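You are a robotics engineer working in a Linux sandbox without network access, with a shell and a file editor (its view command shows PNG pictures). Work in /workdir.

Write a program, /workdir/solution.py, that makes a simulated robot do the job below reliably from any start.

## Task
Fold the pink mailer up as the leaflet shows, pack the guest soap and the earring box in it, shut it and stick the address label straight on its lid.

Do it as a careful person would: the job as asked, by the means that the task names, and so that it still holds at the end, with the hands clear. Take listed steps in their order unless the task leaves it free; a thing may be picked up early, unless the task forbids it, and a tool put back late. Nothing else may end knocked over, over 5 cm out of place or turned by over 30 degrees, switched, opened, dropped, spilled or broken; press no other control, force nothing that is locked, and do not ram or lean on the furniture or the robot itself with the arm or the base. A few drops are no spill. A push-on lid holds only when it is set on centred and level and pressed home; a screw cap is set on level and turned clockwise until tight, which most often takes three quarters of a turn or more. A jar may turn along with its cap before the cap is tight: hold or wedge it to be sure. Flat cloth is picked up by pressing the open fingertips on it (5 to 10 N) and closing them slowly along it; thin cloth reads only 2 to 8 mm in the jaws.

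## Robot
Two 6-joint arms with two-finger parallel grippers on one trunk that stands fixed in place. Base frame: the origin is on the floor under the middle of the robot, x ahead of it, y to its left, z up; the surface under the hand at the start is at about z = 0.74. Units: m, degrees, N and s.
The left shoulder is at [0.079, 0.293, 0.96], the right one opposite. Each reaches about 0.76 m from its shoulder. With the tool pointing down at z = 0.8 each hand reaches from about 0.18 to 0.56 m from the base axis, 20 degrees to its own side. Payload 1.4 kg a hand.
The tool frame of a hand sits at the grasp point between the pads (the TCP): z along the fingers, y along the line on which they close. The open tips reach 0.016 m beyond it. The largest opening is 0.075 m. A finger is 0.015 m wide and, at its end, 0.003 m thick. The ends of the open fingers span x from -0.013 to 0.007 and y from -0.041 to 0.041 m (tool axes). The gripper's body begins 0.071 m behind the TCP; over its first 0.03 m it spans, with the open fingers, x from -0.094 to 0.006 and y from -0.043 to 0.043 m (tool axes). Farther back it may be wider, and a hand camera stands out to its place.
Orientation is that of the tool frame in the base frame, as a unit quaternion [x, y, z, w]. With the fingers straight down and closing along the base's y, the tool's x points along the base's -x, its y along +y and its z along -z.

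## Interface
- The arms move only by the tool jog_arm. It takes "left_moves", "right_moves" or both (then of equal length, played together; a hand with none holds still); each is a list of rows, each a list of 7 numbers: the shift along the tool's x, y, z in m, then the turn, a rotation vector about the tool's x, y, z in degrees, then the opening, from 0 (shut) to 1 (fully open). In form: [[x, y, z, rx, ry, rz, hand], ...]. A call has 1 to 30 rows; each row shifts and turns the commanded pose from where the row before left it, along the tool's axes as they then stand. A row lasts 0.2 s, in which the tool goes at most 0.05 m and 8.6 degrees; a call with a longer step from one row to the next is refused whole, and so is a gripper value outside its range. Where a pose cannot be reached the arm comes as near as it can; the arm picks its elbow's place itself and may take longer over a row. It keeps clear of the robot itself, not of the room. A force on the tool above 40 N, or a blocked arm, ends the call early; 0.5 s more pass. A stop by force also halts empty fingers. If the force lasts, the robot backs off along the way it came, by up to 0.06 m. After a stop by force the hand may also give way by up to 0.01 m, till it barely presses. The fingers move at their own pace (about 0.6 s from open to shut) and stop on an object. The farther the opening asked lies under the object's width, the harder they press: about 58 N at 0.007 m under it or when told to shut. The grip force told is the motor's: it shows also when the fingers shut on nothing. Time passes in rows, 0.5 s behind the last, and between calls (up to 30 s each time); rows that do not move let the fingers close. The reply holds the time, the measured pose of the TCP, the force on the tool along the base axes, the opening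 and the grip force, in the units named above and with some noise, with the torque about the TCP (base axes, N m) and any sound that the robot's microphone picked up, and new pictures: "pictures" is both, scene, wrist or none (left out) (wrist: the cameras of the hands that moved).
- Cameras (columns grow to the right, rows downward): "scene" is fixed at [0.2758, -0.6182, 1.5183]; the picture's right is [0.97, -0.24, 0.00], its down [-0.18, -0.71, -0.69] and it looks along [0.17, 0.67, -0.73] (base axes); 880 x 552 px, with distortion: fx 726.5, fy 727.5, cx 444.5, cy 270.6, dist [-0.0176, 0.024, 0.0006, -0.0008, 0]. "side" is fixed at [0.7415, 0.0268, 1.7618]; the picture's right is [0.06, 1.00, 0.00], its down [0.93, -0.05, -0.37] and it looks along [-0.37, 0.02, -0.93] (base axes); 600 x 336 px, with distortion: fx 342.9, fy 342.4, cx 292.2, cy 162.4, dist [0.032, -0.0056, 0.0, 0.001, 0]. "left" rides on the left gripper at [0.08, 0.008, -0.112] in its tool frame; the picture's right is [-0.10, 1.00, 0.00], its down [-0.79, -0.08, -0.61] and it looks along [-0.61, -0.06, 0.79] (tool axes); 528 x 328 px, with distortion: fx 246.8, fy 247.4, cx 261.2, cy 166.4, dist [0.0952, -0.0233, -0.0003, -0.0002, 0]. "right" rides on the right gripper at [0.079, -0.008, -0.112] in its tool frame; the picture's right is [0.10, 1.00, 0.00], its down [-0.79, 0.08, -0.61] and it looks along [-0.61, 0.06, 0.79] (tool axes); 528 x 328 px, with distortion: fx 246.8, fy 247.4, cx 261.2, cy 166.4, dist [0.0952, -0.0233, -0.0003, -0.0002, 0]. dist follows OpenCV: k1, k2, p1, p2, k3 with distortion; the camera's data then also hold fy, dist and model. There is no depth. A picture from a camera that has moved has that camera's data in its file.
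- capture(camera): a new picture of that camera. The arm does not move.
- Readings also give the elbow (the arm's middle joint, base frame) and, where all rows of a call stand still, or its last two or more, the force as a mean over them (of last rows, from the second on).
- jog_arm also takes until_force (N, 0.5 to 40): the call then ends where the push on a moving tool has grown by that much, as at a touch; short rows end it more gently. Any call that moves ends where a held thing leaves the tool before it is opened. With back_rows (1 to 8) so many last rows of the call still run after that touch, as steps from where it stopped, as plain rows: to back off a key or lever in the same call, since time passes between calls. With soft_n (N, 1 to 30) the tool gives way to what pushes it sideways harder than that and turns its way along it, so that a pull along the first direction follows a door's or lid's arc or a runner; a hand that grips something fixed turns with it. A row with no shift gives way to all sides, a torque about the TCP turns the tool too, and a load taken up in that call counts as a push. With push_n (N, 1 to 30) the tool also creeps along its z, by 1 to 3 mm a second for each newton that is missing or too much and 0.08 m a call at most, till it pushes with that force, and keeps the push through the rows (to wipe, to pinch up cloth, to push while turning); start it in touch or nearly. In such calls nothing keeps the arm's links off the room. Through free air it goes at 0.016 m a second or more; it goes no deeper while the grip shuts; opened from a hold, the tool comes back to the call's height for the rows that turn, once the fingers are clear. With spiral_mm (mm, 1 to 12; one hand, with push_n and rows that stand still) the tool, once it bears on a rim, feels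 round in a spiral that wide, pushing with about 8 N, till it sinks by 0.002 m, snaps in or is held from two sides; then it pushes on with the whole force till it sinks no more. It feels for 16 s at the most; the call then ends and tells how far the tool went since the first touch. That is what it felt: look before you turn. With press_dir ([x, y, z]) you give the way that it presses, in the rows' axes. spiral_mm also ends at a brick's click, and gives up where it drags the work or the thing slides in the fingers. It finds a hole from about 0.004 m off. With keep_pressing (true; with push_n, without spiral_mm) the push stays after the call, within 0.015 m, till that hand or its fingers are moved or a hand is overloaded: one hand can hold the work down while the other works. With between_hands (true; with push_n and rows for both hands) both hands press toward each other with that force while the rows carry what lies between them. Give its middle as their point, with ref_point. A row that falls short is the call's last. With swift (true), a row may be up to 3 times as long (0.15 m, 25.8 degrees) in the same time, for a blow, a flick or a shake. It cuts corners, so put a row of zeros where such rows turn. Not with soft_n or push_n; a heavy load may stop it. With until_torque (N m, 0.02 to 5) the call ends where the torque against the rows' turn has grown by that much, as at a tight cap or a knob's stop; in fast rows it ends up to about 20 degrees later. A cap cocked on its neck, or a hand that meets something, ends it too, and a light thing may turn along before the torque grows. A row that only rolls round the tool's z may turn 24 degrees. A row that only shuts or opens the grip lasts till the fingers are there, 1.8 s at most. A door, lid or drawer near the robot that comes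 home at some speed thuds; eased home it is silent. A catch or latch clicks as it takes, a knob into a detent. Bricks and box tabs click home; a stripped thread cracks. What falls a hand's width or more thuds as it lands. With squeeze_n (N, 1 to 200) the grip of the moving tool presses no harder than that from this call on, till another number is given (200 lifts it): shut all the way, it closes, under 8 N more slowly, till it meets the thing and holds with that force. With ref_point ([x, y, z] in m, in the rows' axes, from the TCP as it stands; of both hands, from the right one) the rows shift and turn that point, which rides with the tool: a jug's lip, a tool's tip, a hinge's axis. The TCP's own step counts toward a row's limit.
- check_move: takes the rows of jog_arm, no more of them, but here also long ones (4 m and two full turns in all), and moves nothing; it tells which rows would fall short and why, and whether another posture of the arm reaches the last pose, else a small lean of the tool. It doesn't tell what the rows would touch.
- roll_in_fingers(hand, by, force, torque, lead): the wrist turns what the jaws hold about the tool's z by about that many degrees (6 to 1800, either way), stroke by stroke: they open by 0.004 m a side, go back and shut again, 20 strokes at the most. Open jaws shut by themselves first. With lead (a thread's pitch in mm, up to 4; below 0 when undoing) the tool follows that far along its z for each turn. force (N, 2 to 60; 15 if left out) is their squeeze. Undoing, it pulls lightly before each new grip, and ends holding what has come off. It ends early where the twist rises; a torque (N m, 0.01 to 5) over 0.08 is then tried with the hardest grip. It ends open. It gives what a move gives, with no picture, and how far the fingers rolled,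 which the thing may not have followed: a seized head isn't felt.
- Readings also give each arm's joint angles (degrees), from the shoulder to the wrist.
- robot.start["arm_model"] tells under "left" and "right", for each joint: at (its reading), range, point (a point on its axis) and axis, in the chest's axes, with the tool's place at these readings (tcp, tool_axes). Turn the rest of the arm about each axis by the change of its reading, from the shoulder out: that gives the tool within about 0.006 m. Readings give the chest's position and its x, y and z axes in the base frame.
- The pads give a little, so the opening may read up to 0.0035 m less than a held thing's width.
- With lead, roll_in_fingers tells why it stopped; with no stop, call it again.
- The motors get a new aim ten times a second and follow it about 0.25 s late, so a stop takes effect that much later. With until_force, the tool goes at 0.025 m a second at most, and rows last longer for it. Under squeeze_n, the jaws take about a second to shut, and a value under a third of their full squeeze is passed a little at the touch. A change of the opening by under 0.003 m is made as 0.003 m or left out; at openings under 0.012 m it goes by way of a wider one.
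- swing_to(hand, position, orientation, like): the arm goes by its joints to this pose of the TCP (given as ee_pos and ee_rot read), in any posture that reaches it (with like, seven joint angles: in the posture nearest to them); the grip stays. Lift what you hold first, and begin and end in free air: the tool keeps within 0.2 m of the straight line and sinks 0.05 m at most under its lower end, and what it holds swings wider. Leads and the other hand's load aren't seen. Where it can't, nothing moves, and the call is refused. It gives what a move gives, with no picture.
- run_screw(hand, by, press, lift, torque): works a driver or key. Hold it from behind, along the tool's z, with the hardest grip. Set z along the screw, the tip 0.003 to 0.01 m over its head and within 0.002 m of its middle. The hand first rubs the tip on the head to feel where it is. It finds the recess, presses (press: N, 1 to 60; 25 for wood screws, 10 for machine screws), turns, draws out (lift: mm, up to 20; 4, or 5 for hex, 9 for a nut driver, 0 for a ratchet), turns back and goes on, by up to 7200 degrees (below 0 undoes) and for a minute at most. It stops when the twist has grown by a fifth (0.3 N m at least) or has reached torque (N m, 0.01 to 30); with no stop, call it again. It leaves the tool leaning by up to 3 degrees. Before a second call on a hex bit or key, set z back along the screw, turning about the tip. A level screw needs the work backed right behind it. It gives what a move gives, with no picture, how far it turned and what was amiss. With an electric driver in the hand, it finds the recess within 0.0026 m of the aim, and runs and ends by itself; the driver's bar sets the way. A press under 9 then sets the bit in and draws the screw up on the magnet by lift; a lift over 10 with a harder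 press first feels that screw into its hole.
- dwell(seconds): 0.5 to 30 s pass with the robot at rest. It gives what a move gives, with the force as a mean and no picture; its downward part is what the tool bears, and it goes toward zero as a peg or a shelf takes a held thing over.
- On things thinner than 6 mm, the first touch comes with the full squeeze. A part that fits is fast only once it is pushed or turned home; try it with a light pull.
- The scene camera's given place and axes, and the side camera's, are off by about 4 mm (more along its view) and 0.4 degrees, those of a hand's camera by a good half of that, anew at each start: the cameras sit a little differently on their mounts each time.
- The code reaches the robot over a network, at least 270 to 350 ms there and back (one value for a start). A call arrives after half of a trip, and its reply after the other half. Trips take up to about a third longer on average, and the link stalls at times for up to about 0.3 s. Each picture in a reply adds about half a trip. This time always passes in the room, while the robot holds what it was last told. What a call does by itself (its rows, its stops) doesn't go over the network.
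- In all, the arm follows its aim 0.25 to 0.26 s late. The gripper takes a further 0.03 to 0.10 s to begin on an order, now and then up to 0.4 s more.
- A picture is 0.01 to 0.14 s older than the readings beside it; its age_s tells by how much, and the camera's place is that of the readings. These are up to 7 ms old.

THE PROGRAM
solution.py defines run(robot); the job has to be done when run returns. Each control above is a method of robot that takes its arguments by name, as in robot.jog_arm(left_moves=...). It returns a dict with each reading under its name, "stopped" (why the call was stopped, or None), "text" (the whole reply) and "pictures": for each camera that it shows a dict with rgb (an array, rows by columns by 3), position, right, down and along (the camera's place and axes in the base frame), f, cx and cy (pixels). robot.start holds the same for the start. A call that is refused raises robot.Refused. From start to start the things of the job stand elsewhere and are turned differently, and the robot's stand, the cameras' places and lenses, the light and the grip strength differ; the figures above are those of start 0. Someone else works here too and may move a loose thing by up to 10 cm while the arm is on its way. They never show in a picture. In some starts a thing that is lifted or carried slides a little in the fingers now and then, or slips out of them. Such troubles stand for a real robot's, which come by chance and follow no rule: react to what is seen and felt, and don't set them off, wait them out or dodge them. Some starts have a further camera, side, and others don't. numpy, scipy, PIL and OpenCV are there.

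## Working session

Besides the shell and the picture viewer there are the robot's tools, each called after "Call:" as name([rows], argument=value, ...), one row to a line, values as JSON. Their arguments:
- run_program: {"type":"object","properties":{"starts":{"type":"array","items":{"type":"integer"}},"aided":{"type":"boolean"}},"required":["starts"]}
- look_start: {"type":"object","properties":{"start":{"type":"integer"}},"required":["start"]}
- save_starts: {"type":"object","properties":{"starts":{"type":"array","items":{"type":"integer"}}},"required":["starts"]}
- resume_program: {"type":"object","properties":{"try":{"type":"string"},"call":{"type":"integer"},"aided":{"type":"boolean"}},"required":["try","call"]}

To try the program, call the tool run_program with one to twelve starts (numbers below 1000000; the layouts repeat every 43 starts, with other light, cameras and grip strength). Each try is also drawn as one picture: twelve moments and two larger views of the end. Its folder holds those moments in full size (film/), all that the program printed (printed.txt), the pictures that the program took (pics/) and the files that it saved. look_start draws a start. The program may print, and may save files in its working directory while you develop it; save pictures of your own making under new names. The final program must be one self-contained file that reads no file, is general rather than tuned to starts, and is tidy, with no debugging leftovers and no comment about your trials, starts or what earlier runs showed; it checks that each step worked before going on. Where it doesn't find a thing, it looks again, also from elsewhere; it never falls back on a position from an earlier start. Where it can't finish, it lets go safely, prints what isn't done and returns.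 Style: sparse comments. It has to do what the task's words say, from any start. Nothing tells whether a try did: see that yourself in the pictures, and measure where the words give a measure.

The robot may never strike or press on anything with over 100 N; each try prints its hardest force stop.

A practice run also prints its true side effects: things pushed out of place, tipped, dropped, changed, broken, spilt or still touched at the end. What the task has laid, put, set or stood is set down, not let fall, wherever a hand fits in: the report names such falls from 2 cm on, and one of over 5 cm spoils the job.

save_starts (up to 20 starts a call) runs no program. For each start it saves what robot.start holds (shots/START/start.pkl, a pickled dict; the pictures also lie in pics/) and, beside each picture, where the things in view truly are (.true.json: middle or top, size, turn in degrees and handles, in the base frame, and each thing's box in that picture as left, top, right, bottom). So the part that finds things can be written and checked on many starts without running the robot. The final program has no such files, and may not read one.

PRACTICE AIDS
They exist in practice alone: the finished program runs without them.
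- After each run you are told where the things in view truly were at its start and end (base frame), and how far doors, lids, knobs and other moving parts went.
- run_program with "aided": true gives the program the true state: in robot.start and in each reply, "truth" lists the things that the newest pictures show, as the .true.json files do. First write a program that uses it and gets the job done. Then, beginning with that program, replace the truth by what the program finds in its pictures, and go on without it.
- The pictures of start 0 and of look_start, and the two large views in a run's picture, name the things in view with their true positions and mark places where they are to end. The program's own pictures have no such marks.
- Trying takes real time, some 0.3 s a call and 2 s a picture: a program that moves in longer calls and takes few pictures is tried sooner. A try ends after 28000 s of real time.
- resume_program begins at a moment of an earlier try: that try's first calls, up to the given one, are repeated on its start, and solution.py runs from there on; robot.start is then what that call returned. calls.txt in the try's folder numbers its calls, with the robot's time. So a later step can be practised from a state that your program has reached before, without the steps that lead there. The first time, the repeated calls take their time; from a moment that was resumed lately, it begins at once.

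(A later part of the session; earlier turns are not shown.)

```bash
cd /workdir && sed -n 425,680p dev/core.py
```

```text
                P, G = at(sight.T, Q), g @ sight.T[:3, :3].T
                J = np.zeros((len(k), len(sigma)))
                J[:, :2] = G @ self.M[:3, :2]
                J[:, 2] = np.radians(np.cross(P - self.M[:3, 3], G)[:, 2])
                J[:, 3:n] = np.radians(np.cross(P, G) @ axes.T - G @ np.cross(axes, points).T) * SWINGS[RIM_PANEL[k]]
                J[:, n + 6 * i:n + 6 * i + 6] = -np.c_[g, np.radians(np.cross(Q, g))]
                noise = np.sqrt(0.5 + 0.6 * (g * g).sum(1) + (reach / 6) ** 2)
                rows.append(J / noise[:, None])
                misses.append(miss / noise)
                weights.append(weight)
            J, miss, weight = map(np.concatenate, (rows, misses, weights))
            gone = np.concatenate([offset(inv(self.M0) @ self.M)[[0, 1, 5]], self.angles - self.expected]
                                  + [offset(inv(sight.view.T) @ sight.T) for sight in self.sights])
            x = np.zeros(len(sigma))
            for width in (4, 3, 2, 1.5, 1.2, 1.2):
                w = weight / (1 + ((miss - J @ x) / width) ** 2) ** 2 / 3
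                H = J.T @ (J * w[:, None]) + np.diag(sigma ** -2)
                x = np.linalg.solve(H, J.T @ (w * miss) - gone / sigma ** 2)
            self.M = self.M @ nudge(vec(x[0], x[1], 0, 0, 0, x[2]))
            self.angles += x[3:n]
            self.angles[ROOTS] = np.maximum(self.angles[ROOTS], 0)
            for sight, shift in zip(self.sights, x[n:].reshape(-1, 6)):
                sight.T = sight.T @ nudge(shift)
        self.seen = np.sqrt(np.diag(np.linalg.inv(H)))[3:n] < 4.5

    def score(self, M, angles, edges=True):
        frames, total = panel_frames(M, dict(zip(NAMES, angles))), 0
        for sight in self.sights:
            total += sight.card[sight.covered(frames)].sum()
            if edges:
                *_, miss, weight, shown = sight.edges(frames, 4)
                total += 1.5 * weight @ np.exp(-miss ** 2 / 12) - 0.6 * shown
        return total

    def search(self, starts):
        """Moves the mailer to where it covers most card."""
        cover = lambda M: self.score(M, self.angles, False)
        self.M = self.M0 = max((climb(cover, M, (64, 32, 16, 8), 0.4) for M in starts), key=cover)

    def rethink(self, name):
        """Takes another angle for a crease if it fits clearly better."""
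        h = NAMES.index(name)
        values = np.r_[self.angles[h], trial_angles(name)]
        scores = np.array([self.score(self.M, np.where(np.arange(len(NAMES)) == h, a, self.angles)) for a in values])
        best = (scores - 5 * np.minimum(abs(values - values[0]) / 20, 1)).argmax()
        self.angles[h] = self.expected[h] = values[best]
        if best:
            self.leeway[h] = 8
        return best > 0

    def follow(self, unsure):
        """Returns the share of the rim in view that is found on an edge."""
        self.refine((22, 14, 8, 5))
        for _ in range(2):
            changed = [self.rethink(name) for name in NAMES if name in unsure]
            self.refine((12, 8, 5, 3) if any(changed) else (3, 3))
            if not any(changed) or len(changed) < 2:
                break
        self.angles = np.where(self.seen & (self.leeway > 2), self.angles, self.expected)
        found = [sight.edges(self.frames(), 4)[3:] for sight in self.sights if sight.near]
        return min((weight @ np.exp(-miss ** 2 / 12) + 15) / (shown + 25) for miss, weight, shown in found)


def finger_rim():
    rim = []
    for edge, outward in zip(FINGER_EDGES, (Y, -Y)):
        edge = np.array(edge, float)
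        for a, b in zip(edge[:-1], edge[1:]):
            rim += [(a + s * (b - a), unit(b - a), outward) for s in (0.2, 0.5, 0.8)]
    rim = np.array(rim + [(FINGER_END, Y, Z)] * 3)
    return np.concatenate([rim, rim * (1, -1, 1)])


FINGERS = finger_rim()


# ---------------------------------------------------------------- arms

class Arm:
    JOINTS = [0, 1, 3, 4, 5, 6]
    STIFFNESS = vec(270, 400, 300, 17, 14, 9)

    def __init__(self, model, chest):
        pick = lambda key: np.array(model[key], float)[self.JOINTS]
        self.home, self.limits = pick("at"), pick("range")
        self.points = at(chest, 1000 * pick("point"))
        self.axes = np.array([chest[:3, :3] @ unit(a) for a in pick("axis")])
        axes = Rotation.from_matrix(np.array(model["tool_axes"]).T).as_matrix()
        self.tool = chest @ pose(1000 * np.array(model["tcp"]), axes)
        self.error = np.zeros(6)
        self.mount = np.eye(4)

    def chain(self, q):
        T, points, axes = np.eye(4), [], []
        for p, a, turn in zip(self.points, self.axes, q - self.home):
            points.append(at(T, p))
            axes.append(T[:3, :3] @ a)
            T = T @ about(p, a * turn)
        return T @ self.tool, np.array(points), np.array(axes)

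    def forward(self, q):
        return self.chain(q)[0]

    def guess(self, T):
        wrist = at(T, (-43, 0, -167))[:2] - self.points[0, :2]
        heading = np.degrees(np.arctan2(wrist[1], wrist[0]))
        roll = wrap(np.degrees(np.arctan2(-T[1, 0], -T[0, 0])) - heading)
        sense = np.sign(self.axes[0, 2])
        return vec(sense * heading, 35, 80, 50, 90, -sense * np.clip(roll, -110, 110))

    def solve(self, T, near=None):
        for q in ([] if near is None else [near]) + [self.guess(T)]:
            for _ in range(30):
                C, points, axes = self.chain(q)
                e = np.r_[T[:3, 3] - C[:3, 3], 3 * rotvec(T[:3, :3] @ C[:3, :3].T)]
                if e @ e < 0.003:
                    return q
                J = np.c_[np.radians(np.cross(axes, C[:3, 3] - points)), 3 * axes].T
                dq = np.linalg.solve(J.T @ J + 0.002 * np.eye(6), J.T @ e)
                q = np.clip(q + dq * min(1, 25 / abs(dq).max()), self.limits[:, 0] - 6, self.limits[:, 1] + 6)
        raise Unreachable("a pose is out of reach")

    def joints_for(self, T, near=None, margin=0.5):
        """The joint readings at which the tool truly is at T."""
        q = self.solve(T, near) - self.error
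        if (q < self.limits[:, 0] + margin).any() or (q > self.limits[:, 1] - margin).any():
            raise Unreachable("a pose lies beyond a joint's range")
        return q

    def room(self, q):
        """How far the wrist, the gripper and its camera stay from the robot's own base."""
        T, points, _ = self.chain(q)
        parts = np.r_[points[3:], at(T, [(88, 0, -124), (-72, 24, -93), (-72, -24, -93)])]
        beyond = np.maximum(parts[:, [0, 2]] - (180, 863), 0)
        return (np.linalg.norm(beyond, axis=1) - (38, 36, 33, 20, 24, 24)).min()

    def hull(self, q):
        """Balls (centres, radii) that cover the hand and the forearm."""
        T, points, _ = self.chain(q)
        hand = np.array([(-1, 0, 12, 6), (-12, 0, -20, 18), (-18, 0, -55, 28), (-55, 0, -60, 24), (88, 0, -124, 20),
                         (40, 0, -124, 10), (-43, 0, -120, 33), *((x, y, -93, 24) for x in (-16, -72) for y in (-24, 24))])
        links = [a + s * (b - a) for a, b in zip(points[2:], points[3:]) for s in (0.25, 0.5, 0.75, 1)]
        return np.r_[at(T, hand[:, :3]), links], np.r_[hand[:, 3], [37] * len(links)]

    def strain(self, q, force, tip, moment):
        """How far the soft joints' aim has to lead for the tool's tip to exert that force and moment."""
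        T, points, axes = self.chain(q + self.error)
        return np.degrees((np.cross(axes, at(T, tip) - points) @ force / 1000 + axes @ moment) / self.STIFFNESS)

    def truly(self, q, reading):
        return self.forward(q + self.error) @ inv(self.forward(q)) @ reading


class Calibration:
    """Finds each arm's joint errors and camera seat from its pictures of the blank and of its own fingers."""

    def __init__(self, arms):
        self.arms = arms
        self.seat = {h: (np.diag([1 / 2.3 ** 2] * 3 + [1 / 0.3 ** 2] * 3), np.zeros(6)) for h in HANDS}
        self.sights, self.places, self.priors = [], [], []

    def new_place(self, M, spread):
        self.places.append(M)
        self.priors.append((M, 1 / np.asarray(spread, float) ** 2))

    def add_fingers(self, hand, view, reading):
        T0 = inv(view.T) @ reading
        T, info, good = view.fit(T0, FINGERS, (9, 5, 3), [2.3] * 3 + [0.3] * 3, fingers=True)
        if good.sum() > 20:
            H, b = self.seat[hand]
            self.seat[hand] = (H + info / 8, b + info / 8 @ offset(T0 @ inv(T)))

    def add(self, hand, q, given, T, info):
        floor = carried(pose((0, 0, 130)))
        floor = floor @ np.diag([0.6 ** 2] * 3 + [0.2 ** 2] * 3) @ floor.T
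        weight = np.linalg.inv(np.linalg.inv(info / 6 + 1e-6 * np.eye(6)) + floor)
        self.sights.append((hand, q, given, T, weight, len(self.places) - 1))

    def solve(self):
        size = 25 + 3 * len(self.places)
        for turn_no in range(4):
            H, b = np.zeros((size, size)), np.zeros(size)
            for k, hand in enumerate(HANDS):
                arm, (seat, pull) = self.arms[hand], self.seat[hand]
                joints, mount = slice(12 * k, 12 * k + 6), slice(12 * k + 6, 12 * k + 12)
                H[joints, joints] = np.diag(1 / vec(1, 2, 2.5, 3, 3, 3) ** 2)
                b[joints] = -H[joints, joints] @ arm.error
                H[mount, mount] = seat
                b[mount] = pull - seat @ offset(arm.mount)
            H[24, 24] = 1 / 1.5 ** 2
            b[24] = (TABLE - self.places[0][2, 3]) * H[24, 24]
            for i, (M, (M0, weight)) in enumerate(zip(self.places, self.priors)):
                place = slice(25 + 3 * i, 28 + 3 * i)
                H[place, place] = np.diag(weight)
                b[place] = weight * offset(inv(M) @ M0)[[0, 1, 5]]
            self.misfit = []
            for hand, q, given, T, weight, i in self.sights:
                arm, k = self.arms[hand], HANDS.index(hand)
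                C = arm.truly(q, given) @ arm.mount
                _, points, axes = arm.chain(q + arm.error)
                local = carried(inv(C))
                J = np.zeros((6, size))
                J[:, 12 * k:12 * k + 6] = local @ np.c_[np.radians(np.cross(points, axes)), axes].T
                J[:, 12 * k + 6:12 * k + 12] = np.eye(6)
                J[:, [25 + 3 * i, 26 + 3 * i, 27 + 3 * i, 24]] = -carried(inv(C) @ self.places[i])[:, [0, 1, 5, 2]]
                e = offset(inv(C) @ self.places[i] @ inv(T))
                self.misfit.append(e @ weight @ e)
                if turn_no > 1:
                    weight = weight / (1 + self.misfit[-1] / 25)
                H += J.T @ weight @ J
                b += J.T @ weight @ e
            x = np.linalg.solve(H, b)
            for k, hand in enumerate(HANDS):
                self.arms[hand].error = self.arms[hand].error + x[12 * k:12 * k + 6]
                self.arms[hand].mount = self.arms[hand].mount @ nudge(x[12 * k + 6:12 * k + 12])
            for i, (dx, dy, turn) in enumerate(x[25:].reshape(-1, 3)):
                self.places[i] = self.places[i] @ nudge(vec(dx, dy, x[24], 0, 0, turn))
        return self.places[-1]


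def table_grid(centre, half, cell, height):
    x = np.arange(-half, half + cell / 2, cell)
    gx, gy = np.meshgrid(centre[0] + x, centre[1] + x)
    return np.stack([gx, gy, np.full_like(gx, TABLE + height)], -1)


def rectangle(x, y):
    return [(-x, -y), (x, -y), (x, y), (-x, y)]


def evidence(view, kind, grid, height=0):
    """Per cell of the grid, whether a block of that kind and height stands there."""
    marks = view.marks(kind)
    return np.min([np.nan_to_num(view.from_above(marks, grid + z * Z)) for z in {0, height}], 0)


def match(seen, grid, shapes, yaws, border=20):
    """The best score and pose of the shapes on a map of evidence."""
    cell = grid[0, 1, 0] - grid[0, 0, 0]
    half = int((max(np.linalg.norm(shape, axis=1).max() for shape in shapes) + border) / cell) + 1
    padded = np.pad(seen, half).astype(np.float32)
    best = (-np.inf,)
    for yaw in yaws:
        mask = np.zeros((2 * half + 1,) * 2, np.uint8)
        R = rot((0, 0, yaw))[:2, :2]
        for shape in shapes:
            cv2.fillPoly(mask, [np.round(16 * (np.array(shape) @ R.T / cell + half)).astype(np.int32)], 1, shift=4)
        ring = cv2.dilate(mask, np.ones((int(2 * border / cell) | 1,) * 2, np.uint8))
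        score = cv2.matchTemplate(padded, 2.0 * mask.astype(np.float32) - ring, cv2.TM_CCORR) / ring.sum()
        j, i = np.unravel_index(score.argmax(), score.shape)
        if score[j, i] > best[0]:
            best = (score[j, i], flat_pose(*grid[j, i, :2], yaw))
    return best


def find_block(views, kind, size, base, centre, half, yaws=range(0, 180, 10)):
```

```bash
cd /workdir && sed -n 1,430p dev/job.py
```

```text
from core import *

FEEDER, LID = 75.0, 64.0
PACK_LEAN = 32
# Width between the jaws, length and height; and places in the mailer.
SIZES = {"guest soap": (45, 70, 18), "earring box": (50, 50, 18), "label": (90, 66, 0)}
PACKING = {"guest soap": (-33, 10, 0), "earring box": (31, 8, 0)}
LID_FLAPS = ("tuck", "left wing", "right wing")


def dotted(*corners):
    return panel_rim(list(corners), 15, 0)[:, 0]


# Places on the flat blank for the fingertips that slide it.
PADS = [vec(s * x, y, CARD) for s in (-1, 1) for x, y in ((190, 0), (113, -78), (108, 165), (50, -82), (45, 238), (113, 78))]
LABEL_PLACE = pose(20 * X)
BOX_RIM = dotted(*rectangle(95, 53))

# For each part of the work: where the blank or a low part of a hand comes, the least x that leaves
# the hands room before the robot's base, and the mailer's turn.
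CREASING = np.r_[OUTLINE[::3, 0], dotted((135, -120), (280, -110), (297, -20), (285, 40), (205, 115), (135, 128))], 345, 0
ROLLING = dotted((135, -160), (262, -160), (262, -15), (245, 25), (222, 54), (135, 54)), 390, 0
CLOSING = dotted((93, -52), (240, 30), (235, 70), (200, 88), (93, 88)), 395, -5


class Stroke:
    """Rows for one hand, laid out in the mailer's frame as the path of one fingertip."""

    def __init__(self, rig, hand, R, side=(0, 0, 0), gap=0.0, frame=None):
        self.rig, self.hand, self.frame = rig, hand, frame
        self.finger = np.sign(np.round(R[:, 1] @ side, 3))
        self.p, self.R, self.gap, self.force = None, R, gap, np.zeros(3)
        self.path, self.gaps, self.forces = [], [], []
        self.floor, self.moment = rig.floor[hand], np.zeros(3)

    @property
    def M(self):
        return self.rig.M if self.frame is None else self.frame

    def tip(self, R, gap):
        return vec(np.clip(-1 - 30 * R[2, 0], -5, 4.5), self.finger * gap / 2, 16)

    def pose(self, p, R, gap):
        return placed(self.M, p + self.floor * Z, R, self.tip(R, gap))

    def add(self, rows):
        self.path += rows
        self.gaps += [self.gap] * len(rows)
        self.forces += [self.force] * len(rows)
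        return self

    def arrive(self, p, height=90, step=25.0):
        gap, self.gap, self.p = self.gap, self.rig.gap[self.hand], np.asarray(p, float)
        self.add(self.rig.rise(self.hand, TABLE + height, step))
        self.gap = gap
        start = self.path[-1] if self.path else None
        return self.add(self.rig.cross(self.hand, self.pose(p, self.R, gap), TABLE + height, step, start))

    def to(self, p=None, R=None, gap=None, force=(0, 0, 0), step=12.0, rows=1, moment=(0, 0, 0)):
        p = self.p if p is None else np.asarray(p, float)
        R, gap = self.R if R is None else R, self.gap if gap is None else gap
        p0, R0, gap0, force0, moment0, turn = self.p, self.R, self.gap, self.force, self.moment, rotvec(R @ self.R.T)
        sizes = np.linalg.norm(p - p0) / step, np.linalg.norm(turn) / 7, abs(gap - gap0) / 20, rows
        arm = self.rig.arms[self.hand]
        bend = arm.joints_for(self.pose(p, R, gap)) - arm.joints_for(self.pose(p0, R0, gap0))
        count = int(np.ceil(max(*sizes, abs(bend[:4]).max() / max(4, step / 3)) - 1e-6))
        for s in np.arange(1, count + 1) / count:
            self.p, self.R = p0 + s * (p - p0), rot(s * turn) @ R0
            self.gap, self.force = gap0 + s * (gap - gap0), force0 + s * (force - force0)
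            self.moment, axes = moment0 + s * (moment - moment0), self.M[:3, :3]
            T = self.rig.command(self.hand, self.pose(self.p, self.R, self.gap),
                                 axes @ self.force, self.tip(self.R, self.gap), axes @ self.moment)
            self.add(self.rig.line(self.hand, [T], 45, 8.4, self.path[-1] if self.path else None))
        return self

    def reached(self):
        return at(inv(self.M) @ self.rig.tool(self.hand), self.tip(self.R, self.gap)) - self.floor * Z

    def touched(self, height):
        """Takes heights from here on from the surface that the fingertip presses on."""
        error = self.reached()[2] - height
        self.floor, self.p = self.floor + error, self.p - error * Z
        sunk = 0.19 * (-self.force[2] - 10)
        self.rig.floor[self.hand] = np.clip((self.rig.floor[self.hand] + self.floor + sunk) / 2, -6, 6)

    def stay(self):
        """Goes on from where the fingertip now is."""
        self.p = self.reached() * (1, 1, 0) + self.p * Z

    def rebase(self, turned=False):
        self.R = self.M[:3, :3].T @ self.rig.tool(self.hand)[:3, :3] if turned else self.R
        self.p = self.reached()
        return self

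    def by(self, d, **how):
        return self.to(self.p + d, **how)

    def wait(self, rows):
        return self.to(force=self.force, rows=rows, moment=self.moment)


class Crease:
    """A crease of the flat blank, and the upright plane in which its flap is folded."""

    def __init__(self, origin, inward, length):
        self.origin, self.inward, self.length = vec(*origin, 0), inward, length

    def point(self, u, z):
        return self.origin + u * self.inward + z * Z

    def along(self, angle):
        return Z * sin(angle) - self.inward * cos(angle)

    def arc(self, angle, radius):
        return self.origin + Z * CARD / 2 + radius * self.along(angle)

    def tilted(self, R, tilt):
        return rot(np.cross(self.inward, Z) * tilt) @ R


def upright(body, lean):
    return facing(leaning((body, lean)), body)


def label_tab(R):
    """Where on the label's free edge a hand with these axes pinches it: at the corner toward its own bulk."""
    return vec(-32 * np.sign(R[0, 2] + 0.8 * R[0, 0]), -22, 0) + 3 * unit(R[:, 2] * (1, 1, 0))


def label_way(R, height):
    """The fingertips at the label's edge, drawn back from it, and lifted clear."""
    p, back = label_tab(R) + (height - 10 * R[2, 2]) * Z, -unit(R[:, 2] * (1, 1, 0))
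    return p, p + 32 * back, p + 45 * back + 40 * Z, p + 45 * Z


def side_creases(*hands):
    return [f"{hand} {name}" for hand in hands for name in ("wall", "top", "inner")]


def turned_like(P, like, name):
    """Of a block's poses that look the same, the one nearest to like."""
    turn = wrap(yaw_of(P) - yaw_of(like), 90 if SIZES[name][0] == SIZES[name][1] else 180)
    return flat_pose(*P[:2, 3], yaw_of(like) + turn)


def on_lid(lid, x, y=196):
    return at(panel_poses({"back": 90, "lid": lid})["lid"], (x, y, 0))


class Job(Rig):
    def __init__(self, robot):
        super().__init__(robot)
        self.angles = dict.fromkeys(NAMES, 0.0)
        self.loose, self.locked, self.things = set(), set(), {}
        self.M = self.work = self.feeder = self.leaflet = self.edge = None
        self.laid, self.doubts = False, []

    def find_blank(self):
        view = self.view("scene")
        grid = table_grid((430, 0), 400, 8, CARD)
        _, M = match_blank(view, grid, range(0, 360, 6))
        T, _, _ = view.fit(inv(view.T) @ M, OUTLINE, (12, 7, 4, 3), [30] * 3 + [2] * 3)
        M = view.T @ T
        ray = M[:3, 3] - view.T[:3, 3]
        self.M = flat_pose(*(M[:3, 3] + ray * (TABLE - M[2, 3]) / ray[2] / 2)[:2], yaw_of(M))
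        self.balance("scene", self.M)

    def sight(self, calibration, hand, rough):
        """Adds a hand's picture of the flat blank and of its own fingers to the calibration."""
        view = self.view(hand)
        given = view.T
        calibration.add_fingers(hand, view, self.reading(hand))
        view.T, M = self.camera(hand, view), self.M
        if rough:
            grid = table_grid(M[:2, 3], 330, 5, CARD)
            _, M = match_blank(view, grid, yaw_of(M) + np.arange(-12, 13, 3))
        reaches = (22, 14, 8, 5, 3, 3) if rough else (12, 7, 4, 3)
        T, info, good = view.fit(inv(view.T) @ M, OUTLINE, reaches, [25] * 3 + [5] * 3)
        if good.sum() > 40:
            calibration.add(hand, self.joints(hand), given, T, info)
        return good.sum() > 40

    def calibrate(self):
        """Returns whether both hands saw the blank well, and in one place."""
        calibration, seen = Calibration(self.arms), dict.fromkeys(HANDS, 0)
        calibration.new_place(self.M, (7, 7, 0.6))
        centre = flat_pose(np.clip(self.M[0, 3], 380, 500), np.clip(self.M[1, 3], -70, 70), -90)
        for k, (p, lean, body) in enumerate((
                ((170, -40, 170), [], (-0.8, 0.6)),
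                ((175, 40, 110), [(-X, 15)], (-1, -0.4)),
                ((120, -110, 110), [(-X, 30)], (0, 1)),
                ((175, -20, 100), [(Y, 30)], (-1, 0.1)))):
            paths = {}
            for h, s in SIDE.items():
                flip = vec(s, 1, 1)
                R = facing(leaning(*lean) * flip, vec(*body, 0) * flip)
                paths[h] = self.cross(h, self.eased(h, placed(centre, p * flip, R)), TABLE + 100)
            self.play(paths, dict.fromkeys(HANDS, OPEN), rest=1, pictures="wrist")
            for h in HANDS:
                seen[h] += self.sight(calibration, h, rough=not seen[h])
            self.M = calibration.solve()
            for h in HANDS:
                if seen[h] and h not in self.tints:
                    self.balance(h, self.M)
        return min(seen.values()) > 2 and np.mean(calibration.misfit) < 40

    def track(self, sights, unsure, starts=()):
        tracker = Tracker(sights, self.M, self.angles, self.loose)
        if starts:
            tracker.search(starts)
        return tracker.follow(unsure), tracker

    def locate(self, *unsure, free=False):
        """Brings the mailer's place and angles up to date. The creases named may stand at any angle."""
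        self.loose |= set(unsure)
        sights = lambda: [Sight(self.look(hand), (1, 0.3) if free else (2, 0.8)) for hand in HANDS]
        fits = [self.track(sights(), unsure)]
        best = lambda: max(fits, key=lambda fit: fit[0])
        if best()[0] < 0.58:
            self.reply["pictures"] = {}
            fits += [self.track(sights(), unsure, starts) for starts in ((), [self.M])]
        if best()[0] < 0.58 and free:
            starts = [self.M @ pose(R=rot(Z * turn)) for turn in (0, 45, -45, 110, -110, 180)]
            fits += [self.track(sights(), NAMES), self.track(sights() + [Sight(self.look("scene"), (5, 0.5))], unsure, starts)]
        self.share, tracker = best()
        if self.share > (0.35 if free else 0.48):
            self.M, self.angles = tracker.M, dict(zip(NAMES, tracker.angles))
            self.loose |= {name for name, leeway in zip(NAMES, tracker.leeway) if leeway > 2}
        elif free:
            raise Trouble("the mailer is not to be seen")

    def watch(self, *strokes, unsure=(), **options):
        self.run(*strokes, pictures="wrist", **options)
        self.locate(*unsure)

    def rock(self, up):
        """Expects the base to rock up on the back crease, as when the back wall is pinned, or to lie flat."""
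        bend = self.angles["base"] + self.angles["back"]
        self.angles.update(base=bend * up, back=bend * (not up))

    def run(self, *strokes, **options):
        paths = {s.hand: s.path for s in strokes}
        gaps = {s.hand: [self.gap[s.hand]] + s.gaps for s in strokes}
        for s in strokes:
            s.path, s.gaps, s.forces = [], [], []
        return self.play(paths, gaps, **options)

    def pin(self, hand, p, force=9, height=100, lean=25, tilt=8, heading=0, above=14, down=True):
        """Shut fingers, leaning away from the other hand, that press on the card."""
        inward = -SIDE[hand] * X
        R = facing(leaning((inward, lean), (Y, tilt)), inward * cos(heading) + Y * sin(heading))
        p = vec(*p, CARD)[:3]
        high = pose(Z * above) @ placed(self.M, p, R)
        R = self.M[:3, :3].T @ self.eased(hand, high)[:3, :3]
        stroke = Stroke(self, hand, R).arrive(p + (above - CARD) * Z, height)
        return stroke.to(p, step=6).to(force=-Z * force, rows=2) if down else stroke

    def aside(self, hand):
        """Takes a hand, with shut fingers, to where it is out of the way and sees the whole mailer."""
        s = SIDE[hand]
        if self.angles["back"] > 60:
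            p, R = (s * 185, -72, 195), upright(-s * X, 30)
        else:
            p, R = (s * 205, -40, 165), upright(vec(-s * cos(25), sin(25), 0), 22)
        for share in (0, 0.35, 0.7, 1):
            square = flat_pose(*(self.M[:2, 3] + share * (vec(400, 0) - self.M[:2, 3])), -90)
            try:
                axes = square[:3, :3].T @ self.eased(hand, placed(square, p, R))[:3, :3]
                stroke = Stroke(self, hand, axes, gap=self.gap[hand], frame=square).arrive(p, 120)
                break
            except Unreachable:
                if share == 1:
                    raise
        stroke.gap = 0
        return stroke.wait(1 + int(self.gap[hand] / 40))

    def retreat(self):
        holding = {hand: self.width(hand) + 22 for hand in HANDS if self.gap[hand] < self.width(hand) - 1.5}
        if holding:
            self.play({}, holding, rest=2, squeeze_n=200)
        for tries_left in (2, 1, 0):
            try:
                self.run(*(self.aside(hand) for hand in HANDS), pictures="wrist", squeeze_n=200)
                break
            except Blocked:
                if not tries_left:
                    raise
        for hand in HANDS:
            drift = offset(inv(self.aim[hand]) @ self.reading(hand))
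            if np.linalg.norm(drift[:3]) > 9 or np.linalg.norm(drift[3:]) > 3:
                self.aim[hand] = self.reading(hand)
                self.adrift.add(hand)
        self.settle()

    def clear(self, *unsure):
        self.retreat()
        self.locate(*unsure, *self.loose & {"base", "back"}, free=True)

    def stance(self, hand, crease, body, lean, *keys):
        """Tool axes for work on a crease: leaning along it no more than it takes to reach the keys (u, z, tilt)."""
        for lean in range(lean, 40, 3):
            R = upright(body, lean)
            if self.reaches(hand, *(placed(self.M, crease.point(u, z), crease.tilted(R, tilt)) for u, z, tilt in keys)):
                return R
        raise Unreachable("a flap is out of reach")

    def catch(self, hand, crease, R, pin, push=6):
        """Sets one fingertip on the table and lets it slide up against a flat flap's cut edge."""
        length = crease.length
        stroke = Stroke(self, hand, crease.tilted(R, 4), -crease.inward, OPEN)
        stroke.arrive(crease.point(-length - 6, 10), 70).to(crease.point(-length - 6, -2), force=-7 * Z, step=5)
        self.run(stroke.wait(1))
        stroke.touched(0)
        stroke.to(crease.point(-length, 0), force=push * crease.inward - 7 * Z, rows=2)
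        stroke.to(force=push * crease.inward - Z, rows=5)
        self.brace(pin, stroke)
        return stroke

    def brace(self, pin, stroke, share=0.6):
        """Lets the pinning hand lean against the stroke's push, row by row."""
        for force in stroke.forces[len(pin.path):]:
            pin.to(force=pin.force * Z - share * force * (1, 1, 0), rows=1, step=200)

    def chase(self, stroke, pin, most, within=6):
        """Pushes harder while the fingertip, measured from the pinning one, lags behind its goal."""
        for _ in range(3):
            ahead = unit(stroke.force * (1, 1, 0))
            lag = (stroke.p - stroke.reached() - pin.p + pin.reached()) @ ahead
            force = stroke.force + 0.25 * lag * ahead
            if lag < within or np.linalg.norm(stroke.force[:2]) > most - 0.5:
                return
            force[:2] *= min(1, most / np.linalg.norm(force[:2]))
            self.brace(pin, stroke.to(force=force, rows=2).wait(1), 0.8)
            self.run(stroke, pin)

    def carry(self, stroke, pin, crease, R, keys):
        """Takes a flap through the keys: angle, radius less its length, tilt, opening, thrust along it, push across it."""
        for angle, short, tilt, gap, thrust, push in keys:
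            force = push * crease.along(angle + 90) - thrust * crease.along(angle)
            stroke.to(crease.arc(angle, crease.length - short) - Z, crease.tilted(R, tilt), gap, force, step=18)
        self.brace(pin, stroke)

    def let_up(self, stroke, pin, crease, start=155):
        for angle in range(start, 60, -20):
            stroke.to(crease.arc(angle, crease.length - 8), step=20)
        stroke.to(crease.arc(70, crease.length + 25), step=20)
        self.brace(pin, stroke)
        self.run(stroke, pin)

    def fold_back_ear(self, hand, thrust=10):
        s = SIDE[hand]
        crease = Crease((s * 90, 76), -s * X, 49)
        R = self.stance(hand, crease, Y, 3, (30, 50, 0), (60, 5, 20))
        pin = self.pin(OTHER[hand], (-s * 46, 82), 20, lean=30)
        self.watch(pin, self.aside(hand))
        pin.stay()
        pin.touched(CARD)
        if self.angles[hand + " back ear"] < 12:
            stroke = self.catch(hand, crease, R, pin)
            self.carry(stroke, pin, crease, R, [(angle, 0, 4, OPEN, share * thrust, 1)
                                                for angle, share in ((8, 0.8), (20, 1), (35, 1), (50, 0.8))])
            self.carry(stroke, pin, crease, R, ((68, 0, 6, 55, 5, 2), (88, 4, 12, 35, 3, 2)))
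        else:
            stroke = Stroke(self, hand, crease.tilted(R, 20), -crease.inward, 35).arrive(crease.point(-58, 4), 70)
            self.carry(stroke, pin, crease, R, [(angle, short, 20, 35, 0, 1) for angle, short in ((4, 4), (20, 7), (45, 10), (68, 10), (88, 10))])
        self.run(stroke, pin)
        self.carry(stroke, pin, crease, R, [(angle, 10, 20, 25, 0, push) for angle, push in ((108, 2), (130, 3), (150, 3), (171, 7))])
        self.run(stroke, pin)
        self.angles[hand + " back ear"] = 90
        self.let_up(stroke, pin, crease)

    def crease_back(self, hand):
        """Bends the back wall up once, so that the base rocks off the table when that wall is pressed down."""
        stroke, lean = self.take_back_ear(hand, 0, (34, 31), 0)
        self.haul(self.work, stroke)
        turn = 62 - lean
        self.turn_back(stroke, turn)
        self.run(stroke)
        self.turn_back(stroke, -0.55 * turn, 3)
        self.angles.update(base=18, back=0)
        self.run(stroke.to(gap=36).wait(1).by(vec(0, -15, 55), step=25))

    def scoop(self, hand, crease, R, u, z, tilt=29):
        """Slides one open finger down past a raised edge at (u, z) and in under it."""
        slope = sin(tilt) / cos(tilt)
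        stroke = Stroke(self, hand, crease.tilted(R, tilt), -crease.inward, OPEN)
        stroke.arrive(crease.point(u - 12 - 10 * slope, z + 10), 125)
        stroke.to(crease.point(u - 9 + (z - 8) * slope, 8), step=15)
        return stroke.to(crease.point(u + 3 + (z - 8) * slope, 8))

    def fold_front(self, hand):
        """Gets a finger under the front wall while the base is rocked up, then folds the wall right over."""
        s = SIDE[hand]
        crease, R = Crease((s * 40, -51.5), Y, 60.5), upright(-s * X, 26)
        on_base = lambda: self.pin(OTHER[hand], (-s * 30, 21), 22, 50, lean=33, tilt=-4, heading=35, above=26)
        raised = self.angles["front"] > 25
        pin = on_base() if raised else self.pin(OTHER[hand], (-s * 25, 84), 12, lean=32, tilt=-4, heading=30, above=28)
        self.rock(not raised)
        self.watch(pin, self.aside(hand))
        pin.stay()
        _, y, z = at(self.in_panel("front"), (0, -112, 0))
        stroke = self.scoop(hand, crease, R, y + 51.5, min(z, 60))
        self.run(stroke)
        if not raised:
            pin = on_base()
            self.rock(False)
            self.angles["front"] = 12
            self.watch(pin, unsure=["front"])
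            pin.stay()
        self.carry(stroke, pin, crease, R, (
            (34, 16, 28, OPEN, 0, 4), (56, 14, 28, 65, 0, 5), (76, 14, 24, 50, 0, 6),
            (94, 13, 21, 38, 0, 6), (112, 13, 21, 30, 0, 6)))
        self.run(stroke, pin)
        self.chase(stroke, pin, 10)
        self.angles["front"] = 95
        self.locate("front")
        if self.angles["front"] < 70:
            raise Trouble("the front wall did not come up")
        pin.stay()
        self.carry(stroke, pin, crease, R, ((134, 10, 21, 25, 0, 7), (143, 10, 21, 25, 0, 11)))
        self.run(stroke.wait(1), pin.to(force=-19 * Z, rows=2))
        self.run(stroke.rebase().to(force=20 * crease.along(240), rows=3).wait(2))
        # A crease sets the more, the farther and the longer it is bent.
        _, y, z = stroke.reached()
        bend = 180 - np.degrees(np.arctan2(z - CARD, y + 51.5))
        self.reply = self.robot.dwell(seconds=float(np.interp(bend, (147, 151, 156, 162), (28, 16, 9, 4))))
        ears = np.interp(bend, (147, 162), (-12, -44))
        self.angles.update({"front": 87, "left front ear": ears, "right front ear": ears})
        self.let_up(stroke, pin, crease, 135)
```

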